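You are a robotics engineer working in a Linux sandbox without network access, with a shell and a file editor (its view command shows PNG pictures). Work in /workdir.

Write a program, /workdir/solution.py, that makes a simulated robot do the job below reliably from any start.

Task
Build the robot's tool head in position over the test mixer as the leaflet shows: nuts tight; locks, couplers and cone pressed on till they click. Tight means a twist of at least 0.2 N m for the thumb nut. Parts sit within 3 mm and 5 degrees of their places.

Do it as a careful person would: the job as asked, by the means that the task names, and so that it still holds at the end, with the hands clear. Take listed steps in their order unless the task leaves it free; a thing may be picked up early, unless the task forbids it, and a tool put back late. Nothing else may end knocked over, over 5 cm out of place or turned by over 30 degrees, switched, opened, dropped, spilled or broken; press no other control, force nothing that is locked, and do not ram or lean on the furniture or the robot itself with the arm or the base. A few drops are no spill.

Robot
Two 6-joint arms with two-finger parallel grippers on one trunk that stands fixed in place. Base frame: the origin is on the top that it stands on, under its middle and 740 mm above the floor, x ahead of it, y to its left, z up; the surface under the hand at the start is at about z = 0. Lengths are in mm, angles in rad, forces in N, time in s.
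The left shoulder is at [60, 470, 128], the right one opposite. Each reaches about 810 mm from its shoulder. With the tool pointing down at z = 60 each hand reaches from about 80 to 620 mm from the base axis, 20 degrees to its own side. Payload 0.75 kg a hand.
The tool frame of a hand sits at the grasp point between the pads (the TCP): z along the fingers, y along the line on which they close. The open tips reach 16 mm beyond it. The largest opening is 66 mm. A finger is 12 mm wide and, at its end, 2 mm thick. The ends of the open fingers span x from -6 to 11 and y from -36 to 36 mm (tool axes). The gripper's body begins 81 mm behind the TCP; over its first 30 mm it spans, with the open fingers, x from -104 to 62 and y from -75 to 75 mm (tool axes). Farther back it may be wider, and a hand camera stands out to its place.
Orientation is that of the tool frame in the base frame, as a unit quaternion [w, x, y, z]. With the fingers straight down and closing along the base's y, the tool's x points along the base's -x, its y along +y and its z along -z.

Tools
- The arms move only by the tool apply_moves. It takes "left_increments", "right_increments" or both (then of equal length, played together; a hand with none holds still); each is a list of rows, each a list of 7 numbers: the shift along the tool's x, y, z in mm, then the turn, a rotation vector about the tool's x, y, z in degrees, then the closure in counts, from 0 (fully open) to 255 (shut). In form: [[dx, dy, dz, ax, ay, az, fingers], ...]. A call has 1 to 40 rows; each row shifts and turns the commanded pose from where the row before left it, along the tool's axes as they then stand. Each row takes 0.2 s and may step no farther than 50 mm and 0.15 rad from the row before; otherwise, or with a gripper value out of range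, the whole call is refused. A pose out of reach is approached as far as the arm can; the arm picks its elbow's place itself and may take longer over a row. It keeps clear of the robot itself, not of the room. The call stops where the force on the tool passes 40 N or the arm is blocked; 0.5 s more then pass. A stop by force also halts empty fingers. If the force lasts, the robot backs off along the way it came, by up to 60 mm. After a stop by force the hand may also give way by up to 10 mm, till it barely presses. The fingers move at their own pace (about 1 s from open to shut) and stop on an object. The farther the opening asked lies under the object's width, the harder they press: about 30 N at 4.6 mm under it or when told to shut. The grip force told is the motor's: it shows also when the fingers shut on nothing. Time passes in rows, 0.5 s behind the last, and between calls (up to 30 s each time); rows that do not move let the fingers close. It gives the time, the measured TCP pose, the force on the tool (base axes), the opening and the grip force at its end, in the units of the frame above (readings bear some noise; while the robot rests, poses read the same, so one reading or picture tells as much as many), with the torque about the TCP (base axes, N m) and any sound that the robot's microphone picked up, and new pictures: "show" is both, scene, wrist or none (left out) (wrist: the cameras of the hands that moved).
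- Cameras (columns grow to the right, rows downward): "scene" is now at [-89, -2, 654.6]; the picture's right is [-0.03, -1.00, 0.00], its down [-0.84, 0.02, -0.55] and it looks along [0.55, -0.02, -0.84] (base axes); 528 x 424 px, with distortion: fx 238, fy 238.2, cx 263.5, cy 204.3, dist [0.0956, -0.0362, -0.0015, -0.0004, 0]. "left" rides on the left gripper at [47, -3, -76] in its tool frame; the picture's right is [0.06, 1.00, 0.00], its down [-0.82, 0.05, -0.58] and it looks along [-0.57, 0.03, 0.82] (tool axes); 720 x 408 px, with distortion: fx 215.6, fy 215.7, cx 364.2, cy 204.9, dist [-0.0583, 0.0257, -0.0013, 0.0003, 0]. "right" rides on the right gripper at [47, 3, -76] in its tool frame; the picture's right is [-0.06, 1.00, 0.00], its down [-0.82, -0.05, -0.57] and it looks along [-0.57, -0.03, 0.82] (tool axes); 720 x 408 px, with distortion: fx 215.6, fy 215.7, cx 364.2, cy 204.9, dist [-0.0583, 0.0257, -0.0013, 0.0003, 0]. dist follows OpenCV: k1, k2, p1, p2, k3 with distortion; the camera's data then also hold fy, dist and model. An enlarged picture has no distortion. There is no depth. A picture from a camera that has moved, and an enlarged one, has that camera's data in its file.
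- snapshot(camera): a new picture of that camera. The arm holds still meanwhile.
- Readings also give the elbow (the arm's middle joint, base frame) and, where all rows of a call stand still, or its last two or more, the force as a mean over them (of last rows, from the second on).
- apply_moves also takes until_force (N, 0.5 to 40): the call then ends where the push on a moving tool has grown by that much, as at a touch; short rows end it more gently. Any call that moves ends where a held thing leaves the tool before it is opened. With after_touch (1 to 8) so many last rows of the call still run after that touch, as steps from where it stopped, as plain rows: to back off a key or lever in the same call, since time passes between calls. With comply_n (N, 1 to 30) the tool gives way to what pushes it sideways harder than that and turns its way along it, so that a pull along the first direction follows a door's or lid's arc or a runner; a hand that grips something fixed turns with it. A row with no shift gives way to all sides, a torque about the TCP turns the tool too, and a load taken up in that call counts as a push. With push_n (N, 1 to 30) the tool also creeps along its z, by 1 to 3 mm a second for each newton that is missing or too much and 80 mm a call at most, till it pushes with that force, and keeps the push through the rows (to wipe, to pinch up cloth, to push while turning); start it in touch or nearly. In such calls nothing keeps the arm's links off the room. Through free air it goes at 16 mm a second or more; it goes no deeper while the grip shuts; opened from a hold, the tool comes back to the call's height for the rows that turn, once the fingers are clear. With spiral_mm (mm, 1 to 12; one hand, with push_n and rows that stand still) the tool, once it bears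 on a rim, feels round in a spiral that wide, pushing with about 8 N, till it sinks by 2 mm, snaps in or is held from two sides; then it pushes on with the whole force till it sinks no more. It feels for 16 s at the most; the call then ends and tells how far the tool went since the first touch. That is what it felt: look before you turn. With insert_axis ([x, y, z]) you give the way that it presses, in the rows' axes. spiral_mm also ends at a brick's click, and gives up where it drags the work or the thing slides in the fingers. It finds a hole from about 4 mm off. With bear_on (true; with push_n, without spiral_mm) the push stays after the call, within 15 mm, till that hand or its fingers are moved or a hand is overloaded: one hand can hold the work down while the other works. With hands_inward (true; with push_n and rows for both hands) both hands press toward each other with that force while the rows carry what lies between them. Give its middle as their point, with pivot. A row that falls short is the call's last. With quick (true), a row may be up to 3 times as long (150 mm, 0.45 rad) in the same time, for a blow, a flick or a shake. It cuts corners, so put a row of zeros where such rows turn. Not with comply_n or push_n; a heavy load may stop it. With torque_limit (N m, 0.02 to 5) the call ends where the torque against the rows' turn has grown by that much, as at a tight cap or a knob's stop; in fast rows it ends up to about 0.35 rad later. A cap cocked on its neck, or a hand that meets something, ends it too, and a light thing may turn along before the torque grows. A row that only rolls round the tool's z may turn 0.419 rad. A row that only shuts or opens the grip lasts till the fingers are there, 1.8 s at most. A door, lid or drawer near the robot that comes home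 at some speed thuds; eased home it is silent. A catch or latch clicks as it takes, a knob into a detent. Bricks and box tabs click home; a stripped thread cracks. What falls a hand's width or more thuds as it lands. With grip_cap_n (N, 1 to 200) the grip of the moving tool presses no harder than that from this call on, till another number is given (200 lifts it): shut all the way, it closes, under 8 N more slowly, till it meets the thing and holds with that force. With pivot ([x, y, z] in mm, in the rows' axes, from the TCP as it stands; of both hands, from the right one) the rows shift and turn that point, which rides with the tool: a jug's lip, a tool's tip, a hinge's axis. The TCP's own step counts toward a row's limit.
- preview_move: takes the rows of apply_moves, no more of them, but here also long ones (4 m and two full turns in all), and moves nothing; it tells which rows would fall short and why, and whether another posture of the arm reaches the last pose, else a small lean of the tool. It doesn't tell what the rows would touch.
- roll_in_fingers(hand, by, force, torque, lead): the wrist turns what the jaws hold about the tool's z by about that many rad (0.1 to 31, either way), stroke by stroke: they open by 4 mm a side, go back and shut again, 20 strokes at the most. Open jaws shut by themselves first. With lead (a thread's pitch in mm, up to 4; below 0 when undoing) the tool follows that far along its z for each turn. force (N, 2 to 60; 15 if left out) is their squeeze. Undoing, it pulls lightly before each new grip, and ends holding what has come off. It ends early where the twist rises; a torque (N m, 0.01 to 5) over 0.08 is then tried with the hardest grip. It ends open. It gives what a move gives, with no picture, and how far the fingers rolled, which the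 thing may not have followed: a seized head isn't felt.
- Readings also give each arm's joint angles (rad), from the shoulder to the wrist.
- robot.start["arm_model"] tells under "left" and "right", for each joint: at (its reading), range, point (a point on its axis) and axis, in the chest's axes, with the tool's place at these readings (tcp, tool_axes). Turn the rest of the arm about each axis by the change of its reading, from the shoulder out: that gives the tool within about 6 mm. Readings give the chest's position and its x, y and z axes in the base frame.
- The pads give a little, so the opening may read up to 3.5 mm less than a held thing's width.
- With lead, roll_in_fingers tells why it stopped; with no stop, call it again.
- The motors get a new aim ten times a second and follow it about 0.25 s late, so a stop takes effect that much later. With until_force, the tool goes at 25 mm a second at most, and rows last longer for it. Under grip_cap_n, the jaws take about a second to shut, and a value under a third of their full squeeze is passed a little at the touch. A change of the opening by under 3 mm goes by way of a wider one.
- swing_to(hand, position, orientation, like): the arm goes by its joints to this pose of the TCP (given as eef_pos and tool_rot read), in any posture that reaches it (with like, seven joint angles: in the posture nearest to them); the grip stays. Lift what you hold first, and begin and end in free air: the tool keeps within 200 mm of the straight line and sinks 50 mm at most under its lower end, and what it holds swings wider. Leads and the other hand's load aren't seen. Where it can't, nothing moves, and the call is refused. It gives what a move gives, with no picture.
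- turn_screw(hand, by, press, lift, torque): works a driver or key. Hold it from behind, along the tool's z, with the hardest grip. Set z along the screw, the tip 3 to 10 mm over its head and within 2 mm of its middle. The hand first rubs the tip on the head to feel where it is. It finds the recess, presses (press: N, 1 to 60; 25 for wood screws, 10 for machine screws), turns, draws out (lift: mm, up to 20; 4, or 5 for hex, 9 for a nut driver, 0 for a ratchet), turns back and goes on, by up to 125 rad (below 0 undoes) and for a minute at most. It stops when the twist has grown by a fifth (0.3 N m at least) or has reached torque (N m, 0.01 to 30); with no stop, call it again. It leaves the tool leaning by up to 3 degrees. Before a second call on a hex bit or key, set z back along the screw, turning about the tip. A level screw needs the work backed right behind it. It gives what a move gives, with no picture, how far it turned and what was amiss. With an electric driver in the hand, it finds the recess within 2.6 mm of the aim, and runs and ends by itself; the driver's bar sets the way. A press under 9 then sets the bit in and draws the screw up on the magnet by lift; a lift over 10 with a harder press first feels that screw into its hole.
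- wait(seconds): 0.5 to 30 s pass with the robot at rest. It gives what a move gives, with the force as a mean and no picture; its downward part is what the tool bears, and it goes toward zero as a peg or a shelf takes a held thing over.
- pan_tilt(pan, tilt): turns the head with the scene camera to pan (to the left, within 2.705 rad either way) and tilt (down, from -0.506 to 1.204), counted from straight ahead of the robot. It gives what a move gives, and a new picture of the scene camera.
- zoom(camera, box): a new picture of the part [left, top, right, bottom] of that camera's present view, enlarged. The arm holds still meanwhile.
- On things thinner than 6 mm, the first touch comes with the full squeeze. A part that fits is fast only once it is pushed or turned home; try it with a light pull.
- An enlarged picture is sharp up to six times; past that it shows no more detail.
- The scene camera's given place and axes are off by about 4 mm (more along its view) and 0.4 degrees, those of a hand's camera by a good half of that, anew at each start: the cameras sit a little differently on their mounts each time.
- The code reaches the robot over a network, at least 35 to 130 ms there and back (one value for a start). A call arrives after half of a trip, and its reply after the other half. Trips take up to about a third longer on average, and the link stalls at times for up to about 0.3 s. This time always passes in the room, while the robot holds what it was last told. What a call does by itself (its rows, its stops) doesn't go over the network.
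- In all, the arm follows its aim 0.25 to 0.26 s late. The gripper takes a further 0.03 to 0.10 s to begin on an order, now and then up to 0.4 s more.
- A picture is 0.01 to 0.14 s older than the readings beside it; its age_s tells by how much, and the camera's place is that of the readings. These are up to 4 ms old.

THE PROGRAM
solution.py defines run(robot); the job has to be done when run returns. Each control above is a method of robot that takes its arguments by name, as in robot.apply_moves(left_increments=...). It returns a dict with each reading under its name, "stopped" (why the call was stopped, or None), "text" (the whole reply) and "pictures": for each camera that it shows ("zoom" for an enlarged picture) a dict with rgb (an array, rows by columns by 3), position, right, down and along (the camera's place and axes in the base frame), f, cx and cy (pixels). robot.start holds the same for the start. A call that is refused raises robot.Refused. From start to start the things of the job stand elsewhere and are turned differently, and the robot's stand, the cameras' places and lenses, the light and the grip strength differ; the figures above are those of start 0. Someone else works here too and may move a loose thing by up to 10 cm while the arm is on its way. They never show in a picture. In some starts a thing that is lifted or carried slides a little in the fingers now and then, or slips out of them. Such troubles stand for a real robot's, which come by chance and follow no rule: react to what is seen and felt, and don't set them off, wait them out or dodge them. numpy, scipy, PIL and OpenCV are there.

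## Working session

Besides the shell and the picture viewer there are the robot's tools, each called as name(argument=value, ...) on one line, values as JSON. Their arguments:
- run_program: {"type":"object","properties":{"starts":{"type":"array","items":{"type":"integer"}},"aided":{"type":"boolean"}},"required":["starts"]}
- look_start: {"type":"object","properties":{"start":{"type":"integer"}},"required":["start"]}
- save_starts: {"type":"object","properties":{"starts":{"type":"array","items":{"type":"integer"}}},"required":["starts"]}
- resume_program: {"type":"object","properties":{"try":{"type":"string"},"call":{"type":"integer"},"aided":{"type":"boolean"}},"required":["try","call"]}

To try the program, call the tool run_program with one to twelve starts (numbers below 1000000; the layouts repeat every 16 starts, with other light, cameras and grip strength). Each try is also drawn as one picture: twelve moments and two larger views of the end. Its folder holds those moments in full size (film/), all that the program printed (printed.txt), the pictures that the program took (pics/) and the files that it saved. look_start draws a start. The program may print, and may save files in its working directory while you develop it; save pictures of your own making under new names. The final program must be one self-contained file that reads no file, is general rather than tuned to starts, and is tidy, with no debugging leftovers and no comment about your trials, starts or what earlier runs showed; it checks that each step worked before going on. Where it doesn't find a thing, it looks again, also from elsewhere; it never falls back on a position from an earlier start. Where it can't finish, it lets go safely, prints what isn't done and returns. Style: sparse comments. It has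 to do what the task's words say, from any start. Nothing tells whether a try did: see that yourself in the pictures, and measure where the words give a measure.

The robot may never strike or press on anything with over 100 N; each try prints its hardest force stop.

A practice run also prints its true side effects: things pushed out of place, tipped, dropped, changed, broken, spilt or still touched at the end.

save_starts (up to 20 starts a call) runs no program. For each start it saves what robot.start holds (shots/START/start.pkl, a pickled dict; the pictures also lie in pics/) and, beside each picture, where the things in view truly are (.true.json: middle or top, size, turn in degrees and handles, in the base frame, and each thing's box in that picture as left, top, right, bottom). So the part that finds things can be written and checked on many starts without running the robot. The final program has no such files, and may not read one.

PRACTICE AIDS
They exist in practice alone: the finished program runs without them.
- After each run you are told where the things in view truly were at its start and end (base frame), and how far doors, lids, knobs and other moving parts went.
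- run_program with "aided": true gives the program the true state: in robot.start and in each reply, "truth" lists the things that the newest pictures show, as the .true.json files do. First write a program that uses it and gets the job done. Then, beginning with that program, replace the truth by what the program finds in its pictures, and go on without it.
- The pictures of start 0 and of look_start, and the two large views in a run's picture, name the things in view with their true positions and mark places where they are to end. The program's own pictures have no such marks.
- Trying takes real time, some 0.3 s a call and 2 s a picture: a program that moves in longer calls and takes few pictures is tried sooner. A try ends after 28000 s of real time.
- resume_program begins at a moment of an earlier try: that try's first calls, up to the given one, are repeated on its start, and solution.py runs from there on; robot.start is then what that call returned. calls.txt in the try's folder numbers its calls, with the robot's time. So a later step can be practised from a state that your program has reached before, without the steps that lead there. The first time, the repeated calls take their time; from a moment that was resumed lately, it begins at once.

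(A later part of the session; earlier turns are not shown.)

```bash
cd /workdir && cat src/i_mount.py src/g_table.py
```

```text
from h_hands import *  #dev


# ---------------------------------------------------------------- mounting

THREAD, LIGHT_GRIP, FULL_GRIP, TIGHT = 6.0, 4, 200, 0.28


def pair(x, y, z):
    return [(x, s * y, z) for s in SIDES]


def height(arm, seat):
    return arm.part[2, 3] - seat[2, 3]


class Fitter(Hands):
    def mount(self, arm, seat):
        """Puts the held part on its seat."""
        kind, clicks = arm.load.kind, self.heard('snap')
        for _ in range(3):
            self.line_up(arm, seat)
            if self.insert(arm, seat):
                break
            self.withdraw(arm, seat)
        else:
            raise Trouble(f'the {kind.name} does not go in')
        if kind.fastens == 'click':
            self.press(arm, seat @ inv(arm.held), clicks)
        arm.go(raised(arm.tool, 0.5), step=3, touching=True)
        self.let_go(arm, kind)
        thing = self.inspect(arm, kind, seat)
        if thing not in self.table.built:
            raise Trouble(f'the {kind.name} did not stay on its seat')
        thing.fast |= self.heard('snap') > clicks and kind.fastens == 'click'

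    def line_up(self, arm, seat):
        """Brings the held part to just over its mate."""
        kind = arm.load.kind
        hover = raised(seat, kind.entry + 20) @ inv(arm.held)
        asides = [(45, 90), (45, -90)] if kind.face[0] > 45 else [(0, 0)]
        views = [pose(hover[:3, :2] @ aside * [1, 1, 0]) @ hover for aside in asides]
        seen = False
        for view in sorted(views, key=lambda T: norm(T[:3, 3] - arm.tool[:3, 3])):
            if arm.overreach(view) < 15:
                self.travel(arm, view)
                pic = arm.picture(None if kind.ways else cube(seat[:3, 3], 70))
                self.sight_load(arm, pic)
                seen |= self.sight_assembly(arm, pic, [(kind.shape, arm.part)])
        if not seen:
            raise Trouble('the dock is not to be seen')
        if arm.slack(seat @ inv(arm.held)) < 0 or self.table.room().blocks(arm.points(seat @ inv(arm.held), kind.width)):
            raise Trouble(f'the {kind.name} has slid too far in the fingers')
        if len(asides) > 1:
            self.travel(arm, raised(seat, kind.entry + 20) @ inv(arm.held))
        arm.move(raised(seat, kind.entry + 6) @ inv(arm.held), step=8)
        pic = self.close_look(arm)
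        if len(asides) == 1:
            self.sight_assembly(arm, pic, [(kind.shape, arm.part)])
        feet = pair(0, 0.4 * kind.face[1] if kind.radius > 40 else 0, 0)
        arm.settle(raised(seat, kind.entry + 4) @ inv(arm.held), carry(arm.held, feet), 0.6)

    def insert(self, arm, seat):
        """Lowers the held part to where it rests, and tells whether it got there."""
        kind = arm.load.kind
        rest = THREAD if kind.fastens == 'thread' else 0
        for force in (10, 14, 17):
            self.lower(arm, seat, rest - 3)
            DEV.say('lowered', kind.name, arm.part[:3, 3] - seat[:3, 3])  #dev
            if height(arm, seat) > rest + 2.5:
                down = arm.read[:3, :3].T @ (0, 0, -1)
                arm.send([arm.command] * 2, push_n=force, spiral_mm=3, insert_axis=down.tolist())
                arm.restart()
                DEV.say('felt', kind.name, arm.part[:3, 3] - seat[:3, 3])  #dev
            self.close_look(arm)
            DEV.say('stands', arm.part[:3, 3] - seat[:3, 3], float(tilt_of(arm.part)))  #dev
            if not rest + 3.5 < height(arm, seat) < kind.entry - 2.5:
                break
        return height(arm, seat) <= rest + 3.5

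    @staticmethod
    def lower(arm, seat, end):
        """Lowers the held part in short stages, till it is at that height over its seat or is held up."""
        aim = height(arm, seat)
        while aim > end:
            aim = max(end, aim - 9)
            if not arm.go(raised(seat, aim) @ inv(arm.held), step=3, touching=True) or height(arm, seat) > aim + 5:
                break

    @staticmethod
    def withdraw(arm, seat):
        arm.go(raised(arm.tool, max(4, arm.load.kind.entry + 8 - height(arm, seat))), step=4, touching=True)

    def press(self, arm, goal, clicks):
        """Presses harder and harder on toward the goal, till something clicks."""
        for depth in range(4, 28, 3):
            if self.heard('snap') > clicks or arm.force[2] > 26 or not arm.go(raised(goal, -depth), step=2, touching=True):
                break
        DEV.say('pressed', self.heard('snap') - clicks, depth, arm.force)  #dev

    def rise_of(self, arm, kind, seat):
        """Where a part stands on or over its seat, or None."""
        pic = arm.picture(cube(carry(seat, (0, 0, kind.height / 2)), max(45, kind.radius + 10) + np.array([0, 0, kind.entry / 2])))
        if not self.sight_assembly(arm, pic, [(kind.shape, seat)]):
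            raise Trouble('the dock is not to be seen')
        others = [t.placed for t in self.table.assembly if norm(t.T[:3, 3] - seat[:3, 3]) > 1]
        best = None
        for rise in np.arange(0, kind.entry + 6, 5):
            T = raised(seat, rise)
            fit = Fit(pic, [(kind.shape, T)], others, T, spread((0.8, 0.8, 3), (1.5, 1.5, 1)), search=4)
            if fit.score > (best[0].score + 0.08 if best else 0.5):
                best = fit, T
        if best: DEV.fit('check ' + kind.name, pic, best[0], [(kind.shape, best[1])], others)  #dev
        if best: DEV.say('checked', kind.name, best[0].score, (best[0].move @ best[1])[:3, 3] - seat[:3, 3])  #dev
        return best and best[0].move @ best[1]

    def inspect(self, arm, kind, seat):
        """Notes a part that is on its seat as built, and one that is caught above it as loose."""
        T = self.rise_of(arm, kind, seat)
        if T is None:
            return None
        rise = T[2, 3] - seat[2, 3]
        if rise < 2.8 + (THREAD if kind.fastens else 0):
            self.table.built.append(thing := Thing(kind, seat))
        else:
            self.table.loose.append(thing := Thing(kind, T))
            thing.caught, thing.cov = max(0, kind.entry - rise), spread(1, 1)
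        return thing

    def reach_for(self, thing, tool_poses, opening):
        """The arm that best gets at a built part, and its pose there."""
        room = self.table.room(thing)
        holds = [Hold(cost + (lean / 15) ** 2, arm, G, at) for arm in self.arms for G, lean in tool_poses
                 for cost, at in [best_pose(arm, room, thing.kind, thing.T, G, 10, opening)]]
        best = min(holds, key=lambda h: h.cost)
        if best.cost == np.inf:
            raise Trouble(f'no hand gets at the {thing.kind.name}')
        return best.arm, best.at @ best.grip

    def push_home(self, thing):
        """Presses on a part with the fingertips."""
        arm, goal = self.reach_for(thing, list(pokes(thing.kind)), 0)
        clicks = self.heard('snap')
        self.travel(arm, raised(goal, 30))
        self.sight_assembly(arm, arm.picture(cube(thing.middle, 70)), [])
        arm.open_to(0)
        arm.settle(raised(goal, 8), PAD, 1.0)
        self.press(arm, goal, clicks)
        arm.go(raised(goal, 30), step=8)
        arm.open_to(40)
        return self.heard('snap') > clicks

    def screw(self, nut):
        """Runs a nut down and tightens it. A hard grip could lever the locks off, so it comes last."""
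        arm, _ = self.reach_for(nut, [(pose((0, 0, 22), DOWN), 0)], opening_for(nut.kind))
        out = nut.T[:2, 3] - arm.shoulder[:2]
        goal = pose(nut.T[:3, 3] + (0, 0, 21.5), upright(np.degrees(np.arctan2(out[1], out[0])), 0))
        if norm(arm.tool[:3, 3] - goal[:3, 3]) > 45:
            self.travel(arm, raised(goal, 25))
        arm.open_to(opening_for(nut.kind))
        for _ in range(3):
            arm.move(raised(goal, 18))
            T = self.rise_of(arm, nut.kind, nut.T)
            if T is None:
                self.table.built.remove(nut)
                raise Trouble('a nut is not on its stud')
            goal[:2, 3], left = T[:2, 3], T[2, 3] - nut.T[2, 3]
            if left < 0.9:
                break
            for _ in range(round(min(left, THREAD) / 0.8 - 0.4)):
                self.stroke(arm, goal, 2.5, 0.4, LIGHT_GRIP)
        stops = 0
        for _ in range(16):
            stops += self.stroke(arm, goal, 0.45, 0.08, FULL_GRIP, torque_limit=TIGHT)
            if stops == 2:
                break
        arm.go(raised(arm.tool, 22), step=8)
        T = self.rise_of(arm, nut.kind, nut.T)
        return stops == 2 and T is not None and T[2, 3] - nut.T[2, 3] < 2

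    @staticmethod
    def stroke(arm, goal, half, pace, grip, **how):
        """One turn of the wrist with the nut in the fingers; tells whether the twist stopped it."""
        aside, high = arm.miss(goal, np.zeros(3))
        if aside > 3.5:
            arm.move(raised(arm.tool, 16), raised(goal, 16), step=8)
        arm.settle(goal, np.zeros(3), 1.0, tries=3)
        arm.roll_to(-half)
        arm.open_to(0, grip_cap_n=grip)
        held = abs(arm.opening - NUT.width) < 3
        w = arm.opening  #dev
        stopped = held and not arm.roll_to(half, pace, **how)
        tight = stopped and 'torque' in (arm.reply['stopped'] or '')
        DEV.say('stroke', grip, w, arm.opening, arm.reply[arm.side + '_finger_force'], float(arm.q[5]), arm.reply[arm.side + '_wrist_torque'][2], arm.force, arm.tool[:3, 3] - goal[:3, 3])  #dev
        arm.open_to(opening_for(NUT), grip_cap_n=FULL_GRIP)
        arm.roll_to(0.0)
        return tight
from f_plan import *  #dev


# ---------------------------------------------------------------- the table

WANTED = (FINGER, FINGER, SENSOR, SENSOR, COUPLER, COUPLER, PLATE, BODY, BAR, VIAL, CONE, LOCK, LOCK, NUT, NUT,
          SLEEVE, SLEEVE)
TABLE_LOW, TABLE_HIGH = np.array([0, -720]), np.array([700, 720])
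Hold = namedtuple('Hold', 'cost arm grip at')
Carry = namedtuple('Carry', 'cost arm grip start end')


def on_table(p):
    return 20 < p[0] < 620 and abs(p[1]) < 660 and norm([p[0] - 60, abs(p[1]) - 470]) > 108 and norm(p[:2]) > 60


class Table:
    """What stands where. The dock, as it is first seen, anchors all other places."""

    def __init__(self, robot):
        self.robot, self.head = robot, Camera(robot, 'scene')
        self.dock = self.tray = self.strangers = None
        self.loose, self.built = [], []

    @property
    def assembly(self):
        return [self.dock, *self.built]

    @property
    def things(self):
        return [t for t in (self.dock, self.tray, *self.built, *self.loose) if t]

    def missing(self):
        kinds = list(WANTED)
        for thing in self.loose + self.built:
            kinds.remove(thing.kind)
        return kinds

    def room(self, *without):
        return Room(self.strangers, [P for t in self.things if t not in without for P in t.solids])

    def others(self, *without):
        near = without[0].T[:2, 3]
        return [t.placed for t in self.things if t not in without and norm(t.T[:2, 3] - near) < 150 + t.kind.radius]

    def add_missing(self, pictures, low, high):
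        """Looks in the pictures for the parts whose places are not known."""
        top = TopView(pictures, np.maximum(low, TABLE_LOW), np.minimum(high, TABLE_HIGH))
        tray = self.tray.T[:2, 3]
        over_tray = TopView(pictures, tray - 180, tray + 180)
        for kind in self.missing():
            T = None
            if kind.sunk:
                T = over_tray.find(kind, self.things, lambda p: norm(p[:2] - tray) < 110, TRAY_TOP - kind.sunk)
            if T is None:
                T = top.find(kind, self.things, on_table)
            if T is not None:
                self.loose.append(Thing(kind, T))
                DEV.say('found', kind.name, T[:3, 3], yaw_of(T))  #dev

    def survey(self):
        """Finds the things with the head's camera; the arms have to be out of its view."""
        self.robot.pan_tilt(pan=0.0, tilt=1.0)
        whole = self.head.take()
        tiles = [carry(inv(whole.cam), cube((270, y, 0), np.array([190, 120, 0]))) for y in (-380, 380, 0)]
        pictures = [whole, *(self.head.take(tile) for tile in tiles)]
        if not self.tray:
            top = TopView(pictures, TABLE_LOW, TABLE_HIGH)
            self.dock = self.dock or self.fixture(top, DOCK)
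            self.tray = self.fixture(top, TRAY)
        before, self.loose = self.loose, [t for t in self.loose if t.T[2, 3] > TRAY_TOP]
        self.add_missing(pictures, TABLE_LOW, TABLE_HIGH)
        for old in [t for t in before if t not in self.loose]:
            same = [t for t in self.loose if t.kind is old.kind and norm(t.T[:3, 3] - old.T[:3, 3]) < 7]
            if same:
                self.loose.remove(same[0])
            if same or old.kind in self.missing():
                self.loose.append(old)
        unknown = TopView(pictures, ROOM_LOW, ROOM_HIGH).strangers(self.things)
        self.strangers = [cv2.dilate(unknown, np.ones((2 * margin + 1,) * 2)) for margin in MARGINS]

    def fixture(self, top, kind):
        T = top.find(kind, self.things, on_table)
        if T is None:
            raise Trouble(f'the {kind.name} is not to be seen')
        DEV.say('found', kind.name, T[:3, 3], yaw_of(T))  #dev
        return Thing(kind, T)

    def spots(self, room, kind, arms):
        """Free places to set a part down, those first that both arms reach best."""
        foot = skin(kind.shape)
        places = [pose((x, y, 0), about_z(yaw)) for x in range(110, 440, 25) for y in range(-400, 401, 25)
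                  for yaw in (range(0, 360 // kind.ways, 45) if kind.ways else (0,))]
        free = [T for T in places if not room.under(TRAVEL, carry(T, foot)).any()]
        return sorted(free, key=lambda T: max(abs(norm(T[:2, 3] - arm.shoulder[:2]) - 330) for arm in arms)
                      + max(0, 165 - norm(T[:2, 3])))

    def spot_for(self, arm):
        """A free place for the part in this hand."""
        kind, room = arm.load.kind, self.room()
        for spot in self.spots(room, kind, [arm]):
            cost, at = best_pose(arm, room, kind, spot, inv(arm.held), 40, opening_for(kind))
            if cost < 4:
                return at
        raise Trouble(f'there is no room for the {kind.name}')

    def plan(self, arms, thing, seat, banned):
        """The cheapest way to carry a thing to its seat, or else to a free spot from where it gets there."""
        kind, room = thing.kind, self.room(thing)

        def holds(T, rise, leaning, choices):
            found = []
            for arm, (G, lean) in choices:
                cost, at = best_pose(arm, room, kind, T, G, rise, opening_for(kind), banned)
                found.append(Hold(cost + leaning * (lean / 15) ** 2 if lean else cost, arm, G, at))
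            return found

        def best_carry(starts, ends):
            return min((Carry(a.cost + b.cost, a.arm, a.grip, a.at, b.at) for a, b in zip(starts, ends)),
                       key=lambda c: c.cost)

        choices = [(arm, grip) for grip in grips(kind) for arm in arms]
        picks = holds(thing.T, max(40, thing.caught + 6), 0.2, choices)
        puts = holds(seat, kind.entry + 4, np.inf if kind.fastens == 'thread' else 0.8, choices)
        best = best_carry(picks, puts)
        DEV.log('  plan', kind.name, 'picks', np.array([h.cost for h in picks]), 'puts', np.array([h.cost for h in puts]))  #dev
        first, second = (min(range(len(choices)), key=lambda i: side[i].cost) for side in (picks, puts))
        least = picks[first].cost + puts[second].cost + 3
        if best.cost > least + 1:
            for spot in self.spots(room, kind, [choices[first][0], choices[second][0]])[:40]:
                stops = holds(spot, 40, 0.2, choices)
                leg = best_carry(picks, stops)
                cost = leg.cost + best_carry(stops, puts).cost + 3
                if cost < best.cost:
                    best = leg._replace(cost=cost)
                if best.cost < least + 1:
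                    break
        return best
```

```bash
cd /workdir && cat src/b_vision.py src/d_survey.py
```

```text
from a_geom import *  #dev


# ---------------------------------------------------------------- pictures

class Picture:
    def __init__(self, data):
        self.rgb = np.ascontiguousarray(data['rgb'])
        self.f, self.c = float(data['f']), np.array([data['cx'], data['cy']], float)
        self.size = np.array(self.rgb.shape[1::-1])
        axes = np.c_[data['right'], data['down'], data['along']]
        self.cam = pose(data['position'], Rotation.from_matrix(axes).as_matrix())
        self.tone = np.log(self.rgb.astype(np.float32) + 25)
        self.mask = np.zeros(self.rgb.shape[:2], bool)
        self.blurred = {}

    def smooth(self, sigma):
        if sigma not in self.blurred:
            self.blurred[sigma] = cv2.GaussianBlur(self.tone, (0, 0), sigma)
        return self.blurred[sigma]

    def project(self, P):
        Q = carry(inv(self.cam), P)
        return self.f * Q[..., :2] / np.maximum(Q[..., 2:], 1) + self.c

    def on_level(self, uv, z):
        d = self.cam[:3, :3] @ np.r_[(np.asarray(uv) - self.c) / self.f, 1]
        return self.cam[:3, 3] + d * (z - self.cam[2, 3]) / d[2]

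    def mat(self):
        """The tone of the blue mat in this picture."""
        tones = self.tone[::4, ::4][~self.mask[::4, ::4]]
        blueness = tones[:, 2] - tones[:, 0]
        return np.median(tones[blueness > np.percentile(blueness, 88) - 0.1], 0)

    def scale(self, p):
        return self.f / norm(p - self.cam[:3, 3])

    def clear(self, uv, margin=3):
        ok = ((uv > margin) & (uv < self.size - 1 - margin)).all(1)
        u, v = uv[ok].round().astype(int).T
        ok[ok] = ~self.mask[v, u]
        return ok

    def covered(self, solids, grow):
        """The pixels that convex solids cover, each given by its corner points."""
        out = np.zeros(self.mask.shape, np.uint8)
        for P in solids:
            hull = cv2.convexHull(np.clip(self.project(P), -9000, 9000).round().astype(np.int32))
            cv2.fillConvexPoly(out, hull, 1)
            if grow:
                cv2.polylines(out, [hull], True, 1, 2 * int(grow))
        return out > 0

    def edges(self, things, others=(), pixels=5):
        """The visible edge points of placed shapes, and their directions."""
        eye = self.cam[:3, 3]
        Ps, Ds = [], []
        for shape, T in things:
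            P, D = outline(shape, carry(inv(T), eye), max(0.6, pixels / self.scale(T[:3, 3])))
            Ps.append(carry(T, P))
            Ds.append(D @ T[:3, :3].T)
        P, D = np.vstack(Ps), np.vstack(Ds)
        keep = (P - eye) @ self.cam[:3, 2] > 20
        keep &= (np.abs(self.project(P) - self.size / 2) < self.size / 2 + 60).all(1)
        P, D = P[keep], D[keep]
        for shape, T in [*things, *others]:
            keep = ~hidden(carry(inv(T), P), carry(inv(T), eye), shape)
            P, D = P[keep], D[keep]
        return P, D

    def normals(self, P, D):
        uv = self.project(P)
        t = self.project(P + 0.1 * D) - uv
        t /= norm(t, axis=1, keepdims=True) + 1e-9
        return uv, np.c_[-t[:, 1], t[:, 0]]

    def nearest_edge(self, uv, n, reach):
        """How far along each normal the likeliest edge lies, and how distinct it is."""
        step = max(0.5, reach / 6)
        s = np.arange(-15, 16) * step
        tone = self.smooth(0.8 if step < 1 else 1.4 if step < 2 else 2.2)
        line = 0
        for side in (-2, 0, 2):
            at = (uv + side * n[:, ::-1] * [1, -1])[:, None] + s[:, None] * n[:, None]
            line = line + cv2.remap(tone, at.astype(np.float32), None, cv2.INTER_LINEAR,
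                                    borderMode=cv2.BORDER_REPLICATE) / 3
        g = norm(line[:, 2:] - line[:, :-2], axis=2) / (2 * min(step, 1.5))
        mid, before, after = g[:, 1:-1], g[:, :-2], g[:, 2:]
        strength = np.where((mid >= before) & (mid > after), mid ** 2 / (mid ** 2 + 0.03 ** 2), 0)
        rank = strength * mid ** 0.25 * np.exp(-0.5 * (s[2:-2] / reach) ** 2)
        i, k = np.arange(len(uv)), rank.argmax(1)
        bend = np.minimum(before[i, k] - 2 * mid[i, k] + after[i, k], -1e-9)
        return s[2:-2][k] + step * np.clip(0.5 * (before[i, k] - after[i, k]) / bend, -1, 1), strength[i, k]


def disc(radius):
    return cv2.getStructuringElement(cv2.MORPH_ELLIPSE, (2 * int(radius) + 1,) * 2)


def shifts(pic, P, D, reach, tolerance, most):
    """The picture shifts, within reach, that lay the most edge points on like edges."""
    cell = max(1.0, tolerance / 1.5)
    r = int(reach / cell) + 1
    uv, n = pic.normals(P, D)
    low = np.clip(uv.min(0) - reach - 10, 0, pic.size - 20).astype(int)
    high = np.clip(uv.max(0) + reach + 10, low + 20, pic.size).astype(int)
    part = np.s_[low[1]:high[1], low[0]:high[0]]
    small = cv2.resize(pic.smooth(0.8)[part], None, fx=1 / cell, fy=1 / cell, interpolation=cv2.INTER_AREA)
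    blind = cv2.resize(pic.mask[part].astype(np.float32), small.shape[1::-1]) > 0
    gx, gy = cv2.Scharr(small, -1, 1, 0) / 32, cv2.Scharr(small, -1, 0, 1) / 32
    total = (gx ** 2 + gy ** 2).sum(2)
    at = np.floor((uv - low + 0.5) / cell).astype(int)
    kind = np.round(np.arctan2(n[:, 1], n[:, 0]) / np.pi * 8).astype(int) % 8
    inside = ((at >= -r) & (at < np.array(small.shape[1::-1]) + r)).all(1)
    score = np.zeros((2 * r + 1, 2 * r + 1), np.float32)
    for k in range(8):
        g = ((gx * np.cos(k * np.pi / 8) + gy * np.sin(k * np.pi / 8)) ** 2).sum(2)
        like = g / (g + 0.05 ** 2) * (g / (total + 1e-9)) ** 3
        like[blind] = 0.15
        like = np.pad(cv2.GaussianBlur(like, (0, 0), 0.8), 2 * r, constant_values=0.15)
        for u, v in at[inside & (kind == k)] + r:
            score += like[v:v + 2 * r + 1, u:u + 2 * r + 1]
    peaks = np.argwhere(score == cv2.dilate(score, np.ones((5, 5))))
    peaks = peaks[np.argsort(-score[tuple(peaks.T)])[:most]]
    return (peaks[:, ::-1] - r) * cell


class Fit:
    """The rigid move that lays the edges of placed shapes on a picture.

    prior is the covariance of that move in the axes of frame; search and reach are in mm.
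    """

    def __init__(self, pic, things, others, frame, prior, search=0.0, reach=1.5, guesses=(np.zeros(6),)):
        self.pic, self.frame, self.stiffness = pic, frame, inv(prior)
        self.x, self.score, self.count, self.cov, self.move = np.zeros(6), 0.0, 0, prior, np.eye(4)
        P, D = pic.edges(things, others)
        if len(P) < 15:
            return
        self.scale = pic.scale(np.median(P, 0))
        starts = list(guesses)
        for x in guesses if search else ():
            M = self.move_of(x)
            A = self.slopes(carry(M, P)).mean(0)
            gain = prior @ A.T @ inv(A @ prior @ A.T + np.eye(2))
            found = shifts(pic, carry(M, P), D @ M[:3, :3].T, search * self.scale, reach * self.scale, 3)
            starts += [x + gain @ shift for shift in found]
        fine = self.fine = max(1.5, 0.3 * self.scale)
        ladder = np.geomspace(max(reach * self.scale, fine), fine, 7)
        thin = slice(None, None, len(P) // 350 + 1)
        tried = [self.refine(x, ladder, P[thin], D[thin]) for x in starts]
        most = max(t[2] for t in tried) or 1
        x = max(tried, key=lambda t: t[1] * (t[2] / most) ** 0.5 * np.exp(-0.01 * t[0] @ self.stiffness @ t[0]))[0]
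        M = self.move_of(x)
        P, D = pic.edges([(shape, M @ T) for shape, T in things], others)
        self.x, self.score, self.count, H = self.refine(x, [1.5 * fine, fine, fine], carry(inv(M), P), D @ M[:3, :3])
        self.cov, self.move = inv(H), self.move_of(self.x)

    def move_of(self, x):
        return self.frame @ twist(x) @ inv(self.frame)

    def slopes(self, P):
        pic = self.pic
        Q = carry(inv(pic.cam), P)
        A = np.zeros((len(P), 2, 3))
        A[:, 0, 0] = A[:, 1, 1] = 1
        A[:, :, 2] = -Q[:, :2] / Q[:, 2:]
        A = (A * (pic.f / Q[:, 2])[:, None, None]) @ (pic.cam[:3, :3].T @ self.frame[:3, :3])
        return np.concatenate([A, np.cross(carry(inv(self.frame), P)[:, None], A)], 2)

    def refine(self, x, reaches, points, directions):
        H, score, count = self.stiffness, 0.0, 0
        for px in reaches:
            M = self.move_of(x)
            P = carry(M, points)
            uv, n = self.pic.normals(P, directions @ M[:3, :3].T)
            ok = self.pic.clear(uv)
            if ok.sum() < 15:
                return x, 0.0, 0, H
            off, strength = self.pic.nearest_edge(uv[ok], n[ok], px)
            J = np.einsum('ni,nij->nj', n[ok], self.slopes(P[ok]))
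            noise, dx = max(0.5, 0.2 * self.scale) * px / self.fine * np.sqrt(max(1, ok.sum() / 60)), np.zeros(6)
            for _ in range(4):
                w = strength / (1 + ((off - J @ dx) / (0.5 * px)) ** 2) ** 2 / noise ** 2
                H = (J.T * w) @ J + self.stiffness
                dx = np.linalg.solve(H, (J.T * w) @ off - self.stiffness @ x)
            x = x + dx
            near = np.exp(-0.5 * ((off - J @ dx) / max(1.2, 0.25 * self.scale)) ** 2)
            score, count = float((strength * near).mean()), int(ok.sum())
        return x, score, count, H


class Camera:
    """Takes undistorted pictures of a part of a camera's view."""

    def __init__(self, robot, name):
        data = robot.start['pictures'][name]
        self.robot, self.name = robot, name
        self.lens = np.array([[data['f'], 0, data['cx']], [0, data['f'], data['cy']], [0, 0, 1]])
        self.dist = np.array(data['dist'] if data.get('dist') is not None else np.zeros(5), float)
        self.size = np.array(np.shape(data['rgb'])[1::-1], float)

    def take(self, points=None, closest=6.0):
        """points are in the camera's axes; the picture is enlarged as far as they stay in it."""
        low, high = np.zeros(2), self.size
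        if points is not None:
            rays = np.c_[np.clip(points[:, :2] / np.maximum(points[:, 2:], 1), -1.6, 1.6), np.ones(len(points))]
            uv = cv2.projectPoints(rays, np.zeros(3), np.zeros(3), self.lens, self.dist)[0][:, 0]
            low, high = np.clip(uv.min(0), 0, self.size), np.clip(uv.max(0), 0, self.size)
        span = self.size * max(((high - low) / self.size).max(), 1 / closest)
        corner = np.clip((low + high - span) / 2, 0, self.size - span)
        box = [int(v) for v in np.r_[corner, corner + span].round()]
        return Picture(self.robot.zoom(camera=self.name, box=box)['pictures']['zoom'])
from c_parts import *  #dev


# ---------------------------------------------------------------- finding things

MAT = np.log(np.float32([113, 140, 170]))


class TopView(Picture):
    """Pictures from one place, redrawn as if the camera looked straight down: a pixel is 1 mm of the table."""

    def __init__(self, pictures, low, high):
        eye = pictures[0].cam[:3, 3]
        self.low = np.array(low, int)
        x, y = np.mgrid[self.low[0]:int(high[0]), self.low[1]:int(high[1])]
        table = np.dstack([x, y, 0 * x])
        tone, seen = np.zeros((*x.shape, 3), np.float32), np.zeros(x.shape, bool)
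        for pic in pictures:
            at = pic.project(table).astype(np.float32)
            valid = cv2.remap(np.pad(~pic.mask[2:-2, 2:-2], 2).astype(np.uint8), at, None, cv2.INTER_NEAREST) > 0
            tone[valid] = cv2.remap(pic.tone - pic.mat(), at, None, cv2.INTER_LINEAR)[valid]
            seen |= valid
        super().__init__(dict(rgb=np.uint8(np.clip(np.exp(tone + MAT) - 25, 0, 255)), position=eye, f=eye[2],
                              cx=eye[1] - self.low[1], cy=eye[0] - self.low[0],
                              right=(0, 1, 0), down=(1, 0, 0), along=(0, 0, -1)))
        self.mask = cv2.dilate((~seen).astype(np.uint8), disc(2)) > 0
        colour = cv2.transform(tone, np.array([[1 / 3, 1 / 3, 1 / 3], [1, 0, -1], [0.5, -1, 0.5]]))
        self.colour = cv2.resize(colour, None, fx=0.5, fy=0.5, interpolation=cv2.INTER_AREA)
        light, warmth, purple = cv2.split(cv2.blur(colour, (3, 3)))
        self.bare = (light > -0.75) & (light < 0.3) & (np.abs(warmth) < 0.2) & (np.abs(purple) < 0.15)

    def painted(self, paint):
        """How like the paint each pixel is, at half size."""
        off = (((self.colour - np.float32(paint[0])) / np.float32(paint[1])) ** 2).sum(2)
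        return np.exp(-off ** 2 / 12)

    def likely(self, kind, foot, like, within):
        """The poses in which the kind's face covers the most of its paint and has the least of it around."""
        sx, sy, z = kind.face
        grow = self.f / (self.f - foot - z) / 2
        n = int((kind.radius + 12) * grow)
        v, u = np.mgrid[-n:n + 1, -n:n + 1] / grow
        best, best_yaw = np.full(like.shape, -1, np.float32), np.zeros(like.shape)
        for yaw in np.radians(np.arange(-90, 90, 9) if kind.ways else [0]):
            a, b = v * np.cos(yaw) + u * np.sin(yaw), u * np.cos(yaw) - v * np.sin(yaw)
            beyond = np.maximum(abs(a) - sx / 2, abs(b) - sy / 2) if kind.ways else np.hypot(a, b) - sx / 2
            inner, outer = beyond < 0, (beyond > 2) & (beyond < 9)
            score = cv2.filter2D(like, -1, np.float32(inner / inner.sum() - outer / outer.sum()))
            best_yaw[score > best] = np.degrees(yaw)
            best = np.maximum(best, score)
        peaks = np.argwhere((best == cv2.dilate(best, np.ones((13, 13)))) & (best > 0.15))
        found = [(self.on_level(2 * at[::-1] + 0.5, foot + z), best_yaw[tuple(at)], best[tuple(at)]) for at in peaks]
        found = sorted((f for f in found if within(f[0])), key=lambda f: -f[2])[:4]
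        return [pose((*p[:2], foot), about_z(yaw)) for p, yaw, score in found if score > 0.65 * found[0][2]]

    def find(self, kind, known, within, foot=0.0):
        """The pose of an upright part of this kind that is none of the known things, or None."""
        explained = self.covered([P for t in known for P in t.solids], 2) | self.mask
        taken = self.covered([P for t in known if t.kind is not TRAY for P in t.solids], 0) | self.mask
        like = self.painted(kind.paint)
        free = cv2.resize(np.float32(~taken), like.shape[::-1])
        sx, sy, z = kind.face
        face = next(hulls([block(0, 0, sx, sy, z, z) if kind.ways else rod(0, 0, sx, z, z)]))
        best, least = None, 0.0
        for T in self.likely(kind, foot, like * free, within):
            for turn in (0, 180) if kind.ways == 1 else (0,):
                guess = T @ pose(R=about_z(turn))
                fit = Fit(self, [(kind.shape, guess)], [t.placed for t in known], guess,
                          spread((15, 15, 0), (0, 0, 6 if kind.ways else 0)), search=20, reach=4 if kind.ways else 2)
                thing = Thing(kind, fit.move @ guess)
                on_face = cv2.resize(np.float32(self.covered([carry(thing.T, face)], 0)), like.shape[::-1]) * free
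                paint = (like * on_face).sum() / (on_face.sum() + 1)
                around = self.covered(thing.solids, 10) & ~self.covered(thing.solids, 4)
                alone = (self.bare | explained)[around].mean() if around.any() else 0
                DEV.log('   cand', kind.name, thing.T[:2, 3], yaw_of(thing.T), float(paint), fit.score, float(alone))  #dev
                merit = fit.score ** 2 * paint ** 0.5 * alone
                if fit.score > 0.5 and paint > 0.3 and alone > 0.55 and merit > least:
                    best, least = thing.T, merit
        return best

    def strangers(self, known):
        """How high unknown things ahead may be over each pixel's place, by how far their images stretch."""
        other = ~self.bare & ~self.mask & ~self.covered([P for t in known for P in t.solids], 6)
        other = cv2.morphologyEx(other.astype(np.uint8), cv2.MORPH_OPEN, disc(3))
        other = cv2.morphologyEx(other, cv2.MORPH_CLOSE, disc(5))
        radii = np.arange(200, 1300)
        angles = np.radians(np.arange(-50, 50, 0.1))[:, None]
        at = np.dstack([self.c[0] + radii * np.sin(angles), self.c[1] + radii * np.cos(angles)])
        rays = cv2.remap(other, at.astype(np.float32), None, cv2.INTER_NEAREST) > 0
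        end = np.minimum.accumulate(np.where(rays, radii[-1], radii)[:, ::-1], 1)[:, ::-1]
        tall = np.float32(rays * (self.f * (1 - radii / end) + 5))
        v, u = np.mgrid[:self.size[1], :self.size[0]] - self.c[::-1, None, None]
        at = np.dstack([np.hypot(u, v) - radii[0], (np.degrees(np.arctan2(u, v)) + 50) / 0.1])
        return cv2.remap(tall, at.astype(np.float32), None, cv2.INTER_NEAREST)
```

```bash
cd /workdir && cat src/f_plan.py dev/devtools.py dev/show.sh dev/build.py
```

```text
from e_arm import *  #dev


# ---------------------------------------------------------------- planning

ROOM_LOW, ROOM_HIGH = np.array([-200, -800]), np.array([900, 800])
MARGINS = 2, 5, 9, 20
TRAVEL, HEADROOM = 3, 15
LEANS = 0, 10, 20, 30, 40, -15, -30
PAD = np.array([3.0, 0, 12])
ALIKE = np.array([30, 30, 30, 0.2, 0.2, 0.5])
ROBOT_PARTS = [rod(0, 0, 100, 0, 30), rod(0, 0, 64, 0, 700),
               *(part for s in SIDES for part in (rod(60, s * 470, 200, 0, 85), rod(60, s * 470, 144, 0, 180)))]


class Room:
    """Height maps of all that stands on the table, widened by each of the margins."""

    def __init__(self, strangers, solids):
        self.maps = []
        solids = sorted([*solids, *hulls(ROBOT_PARTS)], key=lambda P: P[:, 2].max())
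        for margin, unknown in zip(MARGINS, strangers):
            heights = np.zeros(unknown.shape, np.float32)
            for P in solids:
                hull = cv2.convexHull((P[:, :2] - ROOM_LOW)[:, ::-1].round().astype(np.int32))
                cv2.fillConvexPoly(heights, hull, P[:, 2].max())
                cv2.polylines(heights, [hull], True, P[:, 2].max(), 2 * margin)
            self.maps.append(np.maximum(heights, unknown))

    def under(self, level, P):
        x, y = np.clip((P[:, :2] - ROOM_LOW).round().astype(int), 0, ROOM_HIGH - ROOM_LOW - 1).T
        return self.maps[level][x, y]

    def lift(self, P, level=TRAVEL):
        """How far the points have to be raised to pass safely over everything."""
        return max(0.0, (self.under(level, P) + HEADROOM - P[:, 2]).max())

    def blocks(self, P):
        return (self.under(0, P) > P[:, 2] + 3).sum() > 5

    def roominess(self, P):
        """How many of the margins the points keep; the lowest of them may come close to what is below."""
        rise = 0.25 * (P[:, 2] - P[:, 2].min())
        for level, margin in enumerate(MARGINS):
            if (self.under(level, P) + np.minimum(margin, rise) - 0.5 > P[:, 2]).any():
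                return level
        return len(MARGINS)


def turns(kind):
    return [pose(R=about_z(a)) for a in np.arange(0, 360, 360 / kind.ways if kind.ways else 15)]


def grips(kind):
    """Poses of the tool in a part's axes, with their leans."""
    pad = PAD * [0.2, 1, 1] if kind.fastens == 'thread' else PAD
    own = cKDTree(skin(kind.shape, 4))
    for lean in LEANS:
        for yaw in ((0,), (90, -90), (90,))[kind.ways]:
            G = pose(R=upright(yaw, lean)) @ pose(-pad)
            G = raised(G, kind.tips - carry(G, FINGER_PIECES[0])[:, 2].min())
            if own.query(carry(G, HAND_POINTS))[0].min() > 6:
                yield G, lean


def pokes(kind):
    """Poses of the tool, in a round part's axes, that put the shut fingertips on its top."""
    for lean in LEANS:
        yield pose((-0.15 * kind.face[0] * np.sign(lean), 0, kind.height), upright(0, lean)) @ pose((-4, 0, -16.5)), lean


def opening_for(kind):
    return min(WIDEST, kind.width + 11)


def from_base(arm, P):
    """How far the points are from where the robot stops short of its own base."""
    low = P[P[:, 2] < 90]
    return (norm(low[:, :2] - arm.shoulder[:2], axis=1) - 116 + 0.5 * np.maximum(25 - low[:, 2], 0)).min(initial=99)


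def above(arm, T, height):
    """The pose from which the hand comes down to T; it slants in where the arm's base is near."""
    out = T[:3, 3] - arm.shoulder
    slope = 0.5 * np.clip((175 - norm(out[:2])) / 25, 0, 1) * (T[2, 3] < 60)
    return pose(np.r_[slope * min(height, 60) * out[:2] / norm(out[:2]), height]) @ T


def posture_cost(arm, T):
    slack = arm.slack(T)
    q = arm.joints(T)
    return 10 * max(0, 0.3 - slack) + 3 * max(0, 1 - q[2]) + 0.25 * abs(q[5]) if slack > 0.03 else np.inf


def beside(arm, room, T, opening, load):
    """The nearest pose beside T from which the hand can rise over everything, or None."""
    P = arm.points(T, opening, load)
    for far in (20, 45):
        for a in np.radians(np.arange(0, 360, 45)):
            shift = far * np.array([np.cos(a), np.sin(a), 0])
            S = pose(shift) @ T
            if (arm.overreach(raised(S, room.lift(P + shift))) < 10 and arm.slack(S) > 0
                    and all(room.lift(P + share * shift, 0) < HEADROOM - 5 for share in (0.25, 0.5, 0.75, 1))):
                return S
    return None


def room_cost(arm, room, T, opening, load, rise):
    """How awkward a pose is to come down to and to leave, or infinity."""
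    P = arm.points(T, opening)
    roomy, base = room.roominess(P), from_base(arm, P)
    if not roomy or base < -3:
        return np.inf
    lift = room.lift(arm.points(T, opening, load)) if base > 25 else 80
    if arm.overreach(raised(T, lift)) > 15 and beside(arm, room, raised(T, rise), opening, load) is not None:
        lift, roomy = rise, 1
    top = above(arm, T, max(rise + 20, lift))
    low, high = arm.overreach(above(arm, T, rise)), arm.overreach(top)
    if low > 3 or high > 15 or arm.slack(arm.within_reach(top)) < 0:
        return np.inf
    if base <= 25 and not room.roominess(arm.points(above(arm, T, 30), opening)):
        return np.inf
    return (0, 4, 1.5, 0.5, 0)[roomy] + 2 * low + high / 3 + max(0, 20 - base) / 3


def best_pose(arm, room, kind, T, G, rise, opening, banned=()):
    """The cost of the best way to hold a part with grip G where it stands at T, and the part's pose for it."""
    load = carry(inv(G), skin(kind.shape))
    options = [T @ turn for turn in turns(kind)]
    costs = [posture_cost(arm, P @ G) + sum(4 for B in banned if norm(twist_of(inv(B) @ P @ G) / ALIKE) < 1)
             for P in options]
    best = np.inf, None
    for i in np.argsort(costs):
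        if costs[i] < best[0]:
            cost = costs[i] + room_cost(arm, room, options[i] @ G, opening, load, rise)
            if cost < best[0]:
                best = cost, options[i]
    return best


def route(arm, room, goal):
    """Poses that lead the hand and its load over everything to the goal."""
    load = carry(arm.held, skin(arm.load.kind.shape)) if arm.load else None
    ends = arm.tool, goal

    def clear_of_tall(T):
        hemmed = arm.overreach(raised(T, room.lift(arm.points(T, arm.opening, load)))) > 15
        S = beside(arm, room, T, arm.opening, load) if hemmed else None
        return T if S is None else S

    start, goal = map(clear_of_tall, ends)
    qa, qb = arm.joints(start), arm.joints(goal)
    n = int(max(norm(goal[:3, 3] - start[:3, 3]) / 20, np.abs(qb - qa).max() / 0.085)) + 2
    shares = np.linspace(0, 1, n)

    def lift_for(T):
        lift = room.lift(arm.points(T, arm.opening, load))
        if arm.overreach(raised(T, lift)):
            lift += room.lift(arm.points(arm.within_reach(raised(T, lift)), arm.opening, load))
        return lift

    best = None
    for bow, ahead in (0, 0), (-50, 0), (50, 0), (50, 1), (-110, 0), (110, 0), (110, 1), (-110, 1), (-180, 0):
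        poses = []
        for s in shares:
            p = start[:3, 3] + s * (goal[:3, 3] - start[:3, 3])
            out = np.eye(3)[0] if ahead else (p - arm.shoulder) * [1, 1, 0]
            poses.append(pose(p + bow * np.sin(np.pi * s) * out / norm(out), arm.links(qa + s * (qb - qa))[5][:3, :3]))
        z = np.array([T[2, 3] for T in poses])
        need = z + [lift_for(T) for T in poses]
        need = np.array([need[max(0, i - 1):i + 2].max() if 0 < i < n - 1 else need[i] for i in range(n)])
        need = np.minimum(np.maximum.accumulate(need), np.maximum.accumulate(need[::-1])[::-1])
        poses = [raised(T, dz) for T, dz in zip(poses, need - z)]
        near = min(norm(T[:2, 3] - arm.shoulder[:2]) for T in poses[1:])
        cost = need.max() + 0.2 * abs(bow) + 3 * max(0, 170 - near) + 3 * max(map(arm.overreach, poses))
        if min(arm.slack(arm.within_reach(T)) for T in poses) > -0.06 and (best is None or cost < best[0]):
            best = cost, poses
        if best and best[0] < max(need[0], need[-1]) + 20 + 0.2 * abs(bow):
            break
    if best is None:
        raise Trouble(f'the {arm.side} arm finds no free way')
    poses = [ends[0], *([] if start is ends[0] else [start]), *best[1], goal, *([] if goal is ends[1] else [ends[1]])]
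    legs = np.diff([T[:3, 3] for T in poses], axis=0)
    legs /= norm(legs, axis=1, keepdims=True) + 1e-6
    sharp = np.r_[norm(np.diff(legs, axis=0), axis=1) > 0.8, False]
    return [T for T, corner in zip(poses[1:], sharp) for _ in range(1 + corner)]
"""Development-only logging for the program."""
import os, time, re, numpy as np, cv2, draw
class Dev:
    def __init__(s): s.n=0; s.f=None; s.robot=None; s.t0=time.time(); s.c0=time.process_time()
    def log(s,*a):
        if s.robot is None: return
        if s.f is None: s.f=open('dev.txt','w'); os.makedirs('fits',exist_ok=True)
        with np.printoptions(precision=1,suppress=True,linewidth=220):
            print(f'[{s.robot.n}]',*[f'{x:.2f}' if isinstance(x,float) else x for x in a],file=s.f,flush=True)
    def say(s,*a): s.log('##',*a)
    def reply(s,arm,r):
        ls=[l for l in r['text'].split('\n') if l and not re.match(r'(left|right)_|clock|chest|head|picture|(left|right) joints allow|stops so far',l)]
        if ls: s.log('  REPLY',' / '.join(ls)[:500])
    def went(s,arm,goal,lead,q):
        if s.robot is None: return
        turn_of,inv,carry=(s.G[k] for k in ('turn_of','inv','carry'))
        s.log('  went',arm.side[0],goal[:3,3],'miss',carry(arm.tool,(3,0,12))-carry(goal,(3,0,12)),np.degrees(turn_of(arm.tool@inv(goal))),'dq',(arm.q-q)*1e3,'lead',lead*1e3,'F',np.array(arm.reply[arm.side+'_wrist_force']),'w',arm.opening)
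    def fit(s,name,pic,fit,things,others):
        if s.robot is None: return
        s.n+=1; k=[1,1,1,57.3,57.3,57.3]
        s.log(f'  fit#{s.n}',name,fit.score,fit.count,'x',fit.x*k,'sd',np.sqrt(np.abs(np.diag(fit.cov)))*k)
        im=draw.overlay(pic,[([(sh,fit.move@T) for sh,T in things],others)],1)
        cv2.imwrite(f'fits/{s.n:03d}.jpg',im[...,::-1],[1,80])
        import pickle
        pickle.dump(dict(name=name,call=s.robot.n,cam=pic.cam,f=pic.f,c=pic.c,mask=cv2.imencode('.png',pic.mask.astype(np.uint8))[1],things=things,others=others,move=fit.move,frame=fit.frame,prior=np.linalg.inv(fit.stiffness),score=fit.score,cov=fit.cov),open(f'fits/{s.n:03d}.pkl','wb'))
    def save(s,job,k):
        import pickle
        d=dict(k=k,call=s.robot.n,table={a:b for a,b in job.table.__dict__.items() if a not in('robot','head','strangers')},
               arms=[{a:b for a,b in arm.__dict__.items() if a not in('robot','camera')} for arm in job.arms],
               strangers=cv2.imencode('.png',np.uint16(np.vstack(job.table.strangers)))[1])
        import __main__,sys
        ts=job.table.things
        class P(pickle.Pickler):
            def persistent_id(self,o):
                n=type(o).__name__
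                if n=='Kind': return ('K',o.name)
                if n=='Thing': return ('T',id(o),o.kind.name,{a:b for a,b in o.__dict__.items() if a!='kind'})
        with open(f'state_{k}.pkl','wb') as f: P(f).dump(d)
        s.say('STATE',k,'call',s.robot.n)
    def load(s,job,path,G):
        import pickle
        kinds={v.name:v for v in G.values() if type(v).__name__=='Kind'}; made={}
        class U(pickle.Unpickler):
            def persistent_load(self,p):
                if p[0]=='K': return kinds[p[1]]
                if p[1] not in made: made[p[1]]=t=G['Thing'](kinds[p[2]],None); t.fast=True; t.__dict__.update(p[3])
                return made[p[1]]
        d=U(open(path,'rb')).load()
        job.table.__dict__.update(d['table']); job.table.strangers=np.split(np.float32(cv2.imdecode(d['strangers'],-1)),4)
        for arm,a in zip(job.arms,d['arms']): arm.__dict__.update(a)
        job.pops=job.heard('pop')
        if s.robot: s.robot.n=d['call']
        return d['k']
    def start(s,robot,G):
        import rec,pickle
        s.G=G
        s.resume=G.get('RESUME'); s.stop=G.get('STOP',99)
        if s.resume:
            first=rec.load(os.path.dirname(s.resume))[0][2]
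            s.robot=rec.Rec(robot,dict(first,pictures={c:dict(p,rgb=np.zeros((424,528,3) if c=='scene' else (408,720,3),np.uint8)) for c,p in first['pictures'].items()}))
        else: s.robot=rec.Rec(robot)
        return s.robot
DEV=Dev()
#!/bin/bash
# show.sh RUN [pattern] : condensed dev log
grep -E "${2:-##|REPLY}" /workdir/runs/$1/dev.txt | grep -v '## found\|STATE' | sed 's/  */ /g; s/\[ /[/g; s/ \]/]/g; s/## //; s/; the commanded pose is now the measured one//' | cut -c1-${3:-260}
"""python3 dev/build.py [final]: joins src/*.py into solution.py"""
import glob,sys,re
final='final' in sys.argv
out=[]
for f in sorted(glob.glob('/workdir/src/[a-z]_*.py')):
    for l in open(f).read().rstrip('\n').split('\n'):
        if re.match(r'from [a-z]_\w+ import \*',l): continue
        if l.endswith('#dev') and final: continue
        if l.startswith('from devtools'): out.append("import sys; sys.path.insert(0,'/workdir/dev')")
        out.append(l)
s=re.sub(r'\n{4,}','\n\n\n','\n'.join(out))+'\n'
for a in sys.argv[1:]:
    if '=' in a: s+=a+'\n'
open('/workdir/solution.py','w').write(s); compile(s,'solution.py','exec'); print(len(s.split('\n')),'lines')
```

```bash
cd /workdir && python3 dev/build.py "RESUME='/workdir/runs/022_start2/state_9.pkl'" && grep -n "STATE" runs/022_start2/dev.txt
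```

```text
1717 lines
84:[38] ## STATE 0 call 38
120:[63] ## STATE 1 call 63
184:[114] ## STATE 2 call 114
264:[171] ## STATE 3 call 171
342:[220] ## STATE 4 call 220
414:[278] ## STATE 5 call 278
488:[327] ## STATE 6 call 327
560:[369] ## STATE 7 call 369
655:[437] ## STATE 8 call 437
711:[480] ## STATE 9 call 480
805:[541] ## STATE 10 call 541
```

resume_program(try="022_start2", call=480)

```text
start 2: the program ran to its end; ended at 2004 s after 647 calls; force stops 8, the hardest at 59 N; side effects: none; picture: runs/024_start2/film.png
truly, at the start (base frame, mm): setting vial middle [237.0, 107.0, 31.0], turned -95.0 degrees; carrier plate middle [348.0, 143.0, 43.0], turned -79.0 degrees; gripper finger middle [265.0, -285.0, 35.0], turned -90.0 degrees; gripper finger middle [265.0, -340.0, 35.0], turned -90.0 degrees; gripper body middle [147.0, 141.0, 17.0], turned -78.0 degrees; finger sensor middle [325.0, -285.0, 23.0], turned -90.0 degrees; spacer sleeve middle [385.0, 292.0, 10.0], turned -79.0 degrees; finger sensor middle [325.0, -340.0, 23.0], turned -90.0 degrees; spacer sleeve middle [202.0, 302.0, 10.0], turned -60.0 degrees; flange bar middle [491.0, 106.0, 10.0], turned -53.0 degrees; air coupler middle [265.0, -405.0, 26.0], turned -90.0 degrees; thumb nut middle [272.0, -529.0, 7.0], turned -113.0 degrees; dock lock middle [453.0, -266.0, 9.0], turned -98.0 degrees; air coupler middle [325.0, -405.0, 26.0], turned -90.0 degrees; thumb nut middle [370.0, -549.0, 7.0], turned -57.0 degrees; dock lock middle [377.0, -384.0, 9.0], turned -115.0 degrees
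truly, at the end (base frame, mm): setting vial middle [290.0, -99.0, 47.0], turned -95.0 degrees; carrier plate middle [290.0, -99.0, 137.0], turned -90.0 degrees; gripper body middle [290.0, -100.0, 121.0], turned -90.0 degrees; finger sensor middle [312.0, -120.0, 140.0], turned -63.0 degrees; spacer sleeve middle [291.0, -52.0, 148.0], turned 172.0 degrees; flange bar middle [290.0, -99.0, 168.0], turned -91.0 degrees; air coupler middle [268.0, -120.0, 144.0], turned -15.0 degrees; thumb nut middle [290.0, -51.0, 173.0], turned -77.0 degrees; dock lock middle [290.0, -18.0, 113.0], turned -169.0 degrees; air coupler middle [269.0, -80.0, 144.0], turned -45.0 degrees; thumb nut middle [290.0, -147.0, 173.0], turned 21.0 degrees; dock lock middle [290.0, -182.0, 113.0], turned -44.0 degrees; changer cone middle [290.0, -99.0, 182.0], turned 6.0 degrees; tool head leaflet middle [611.0, -455.0, 133.0], turned -97.0 degrees
```

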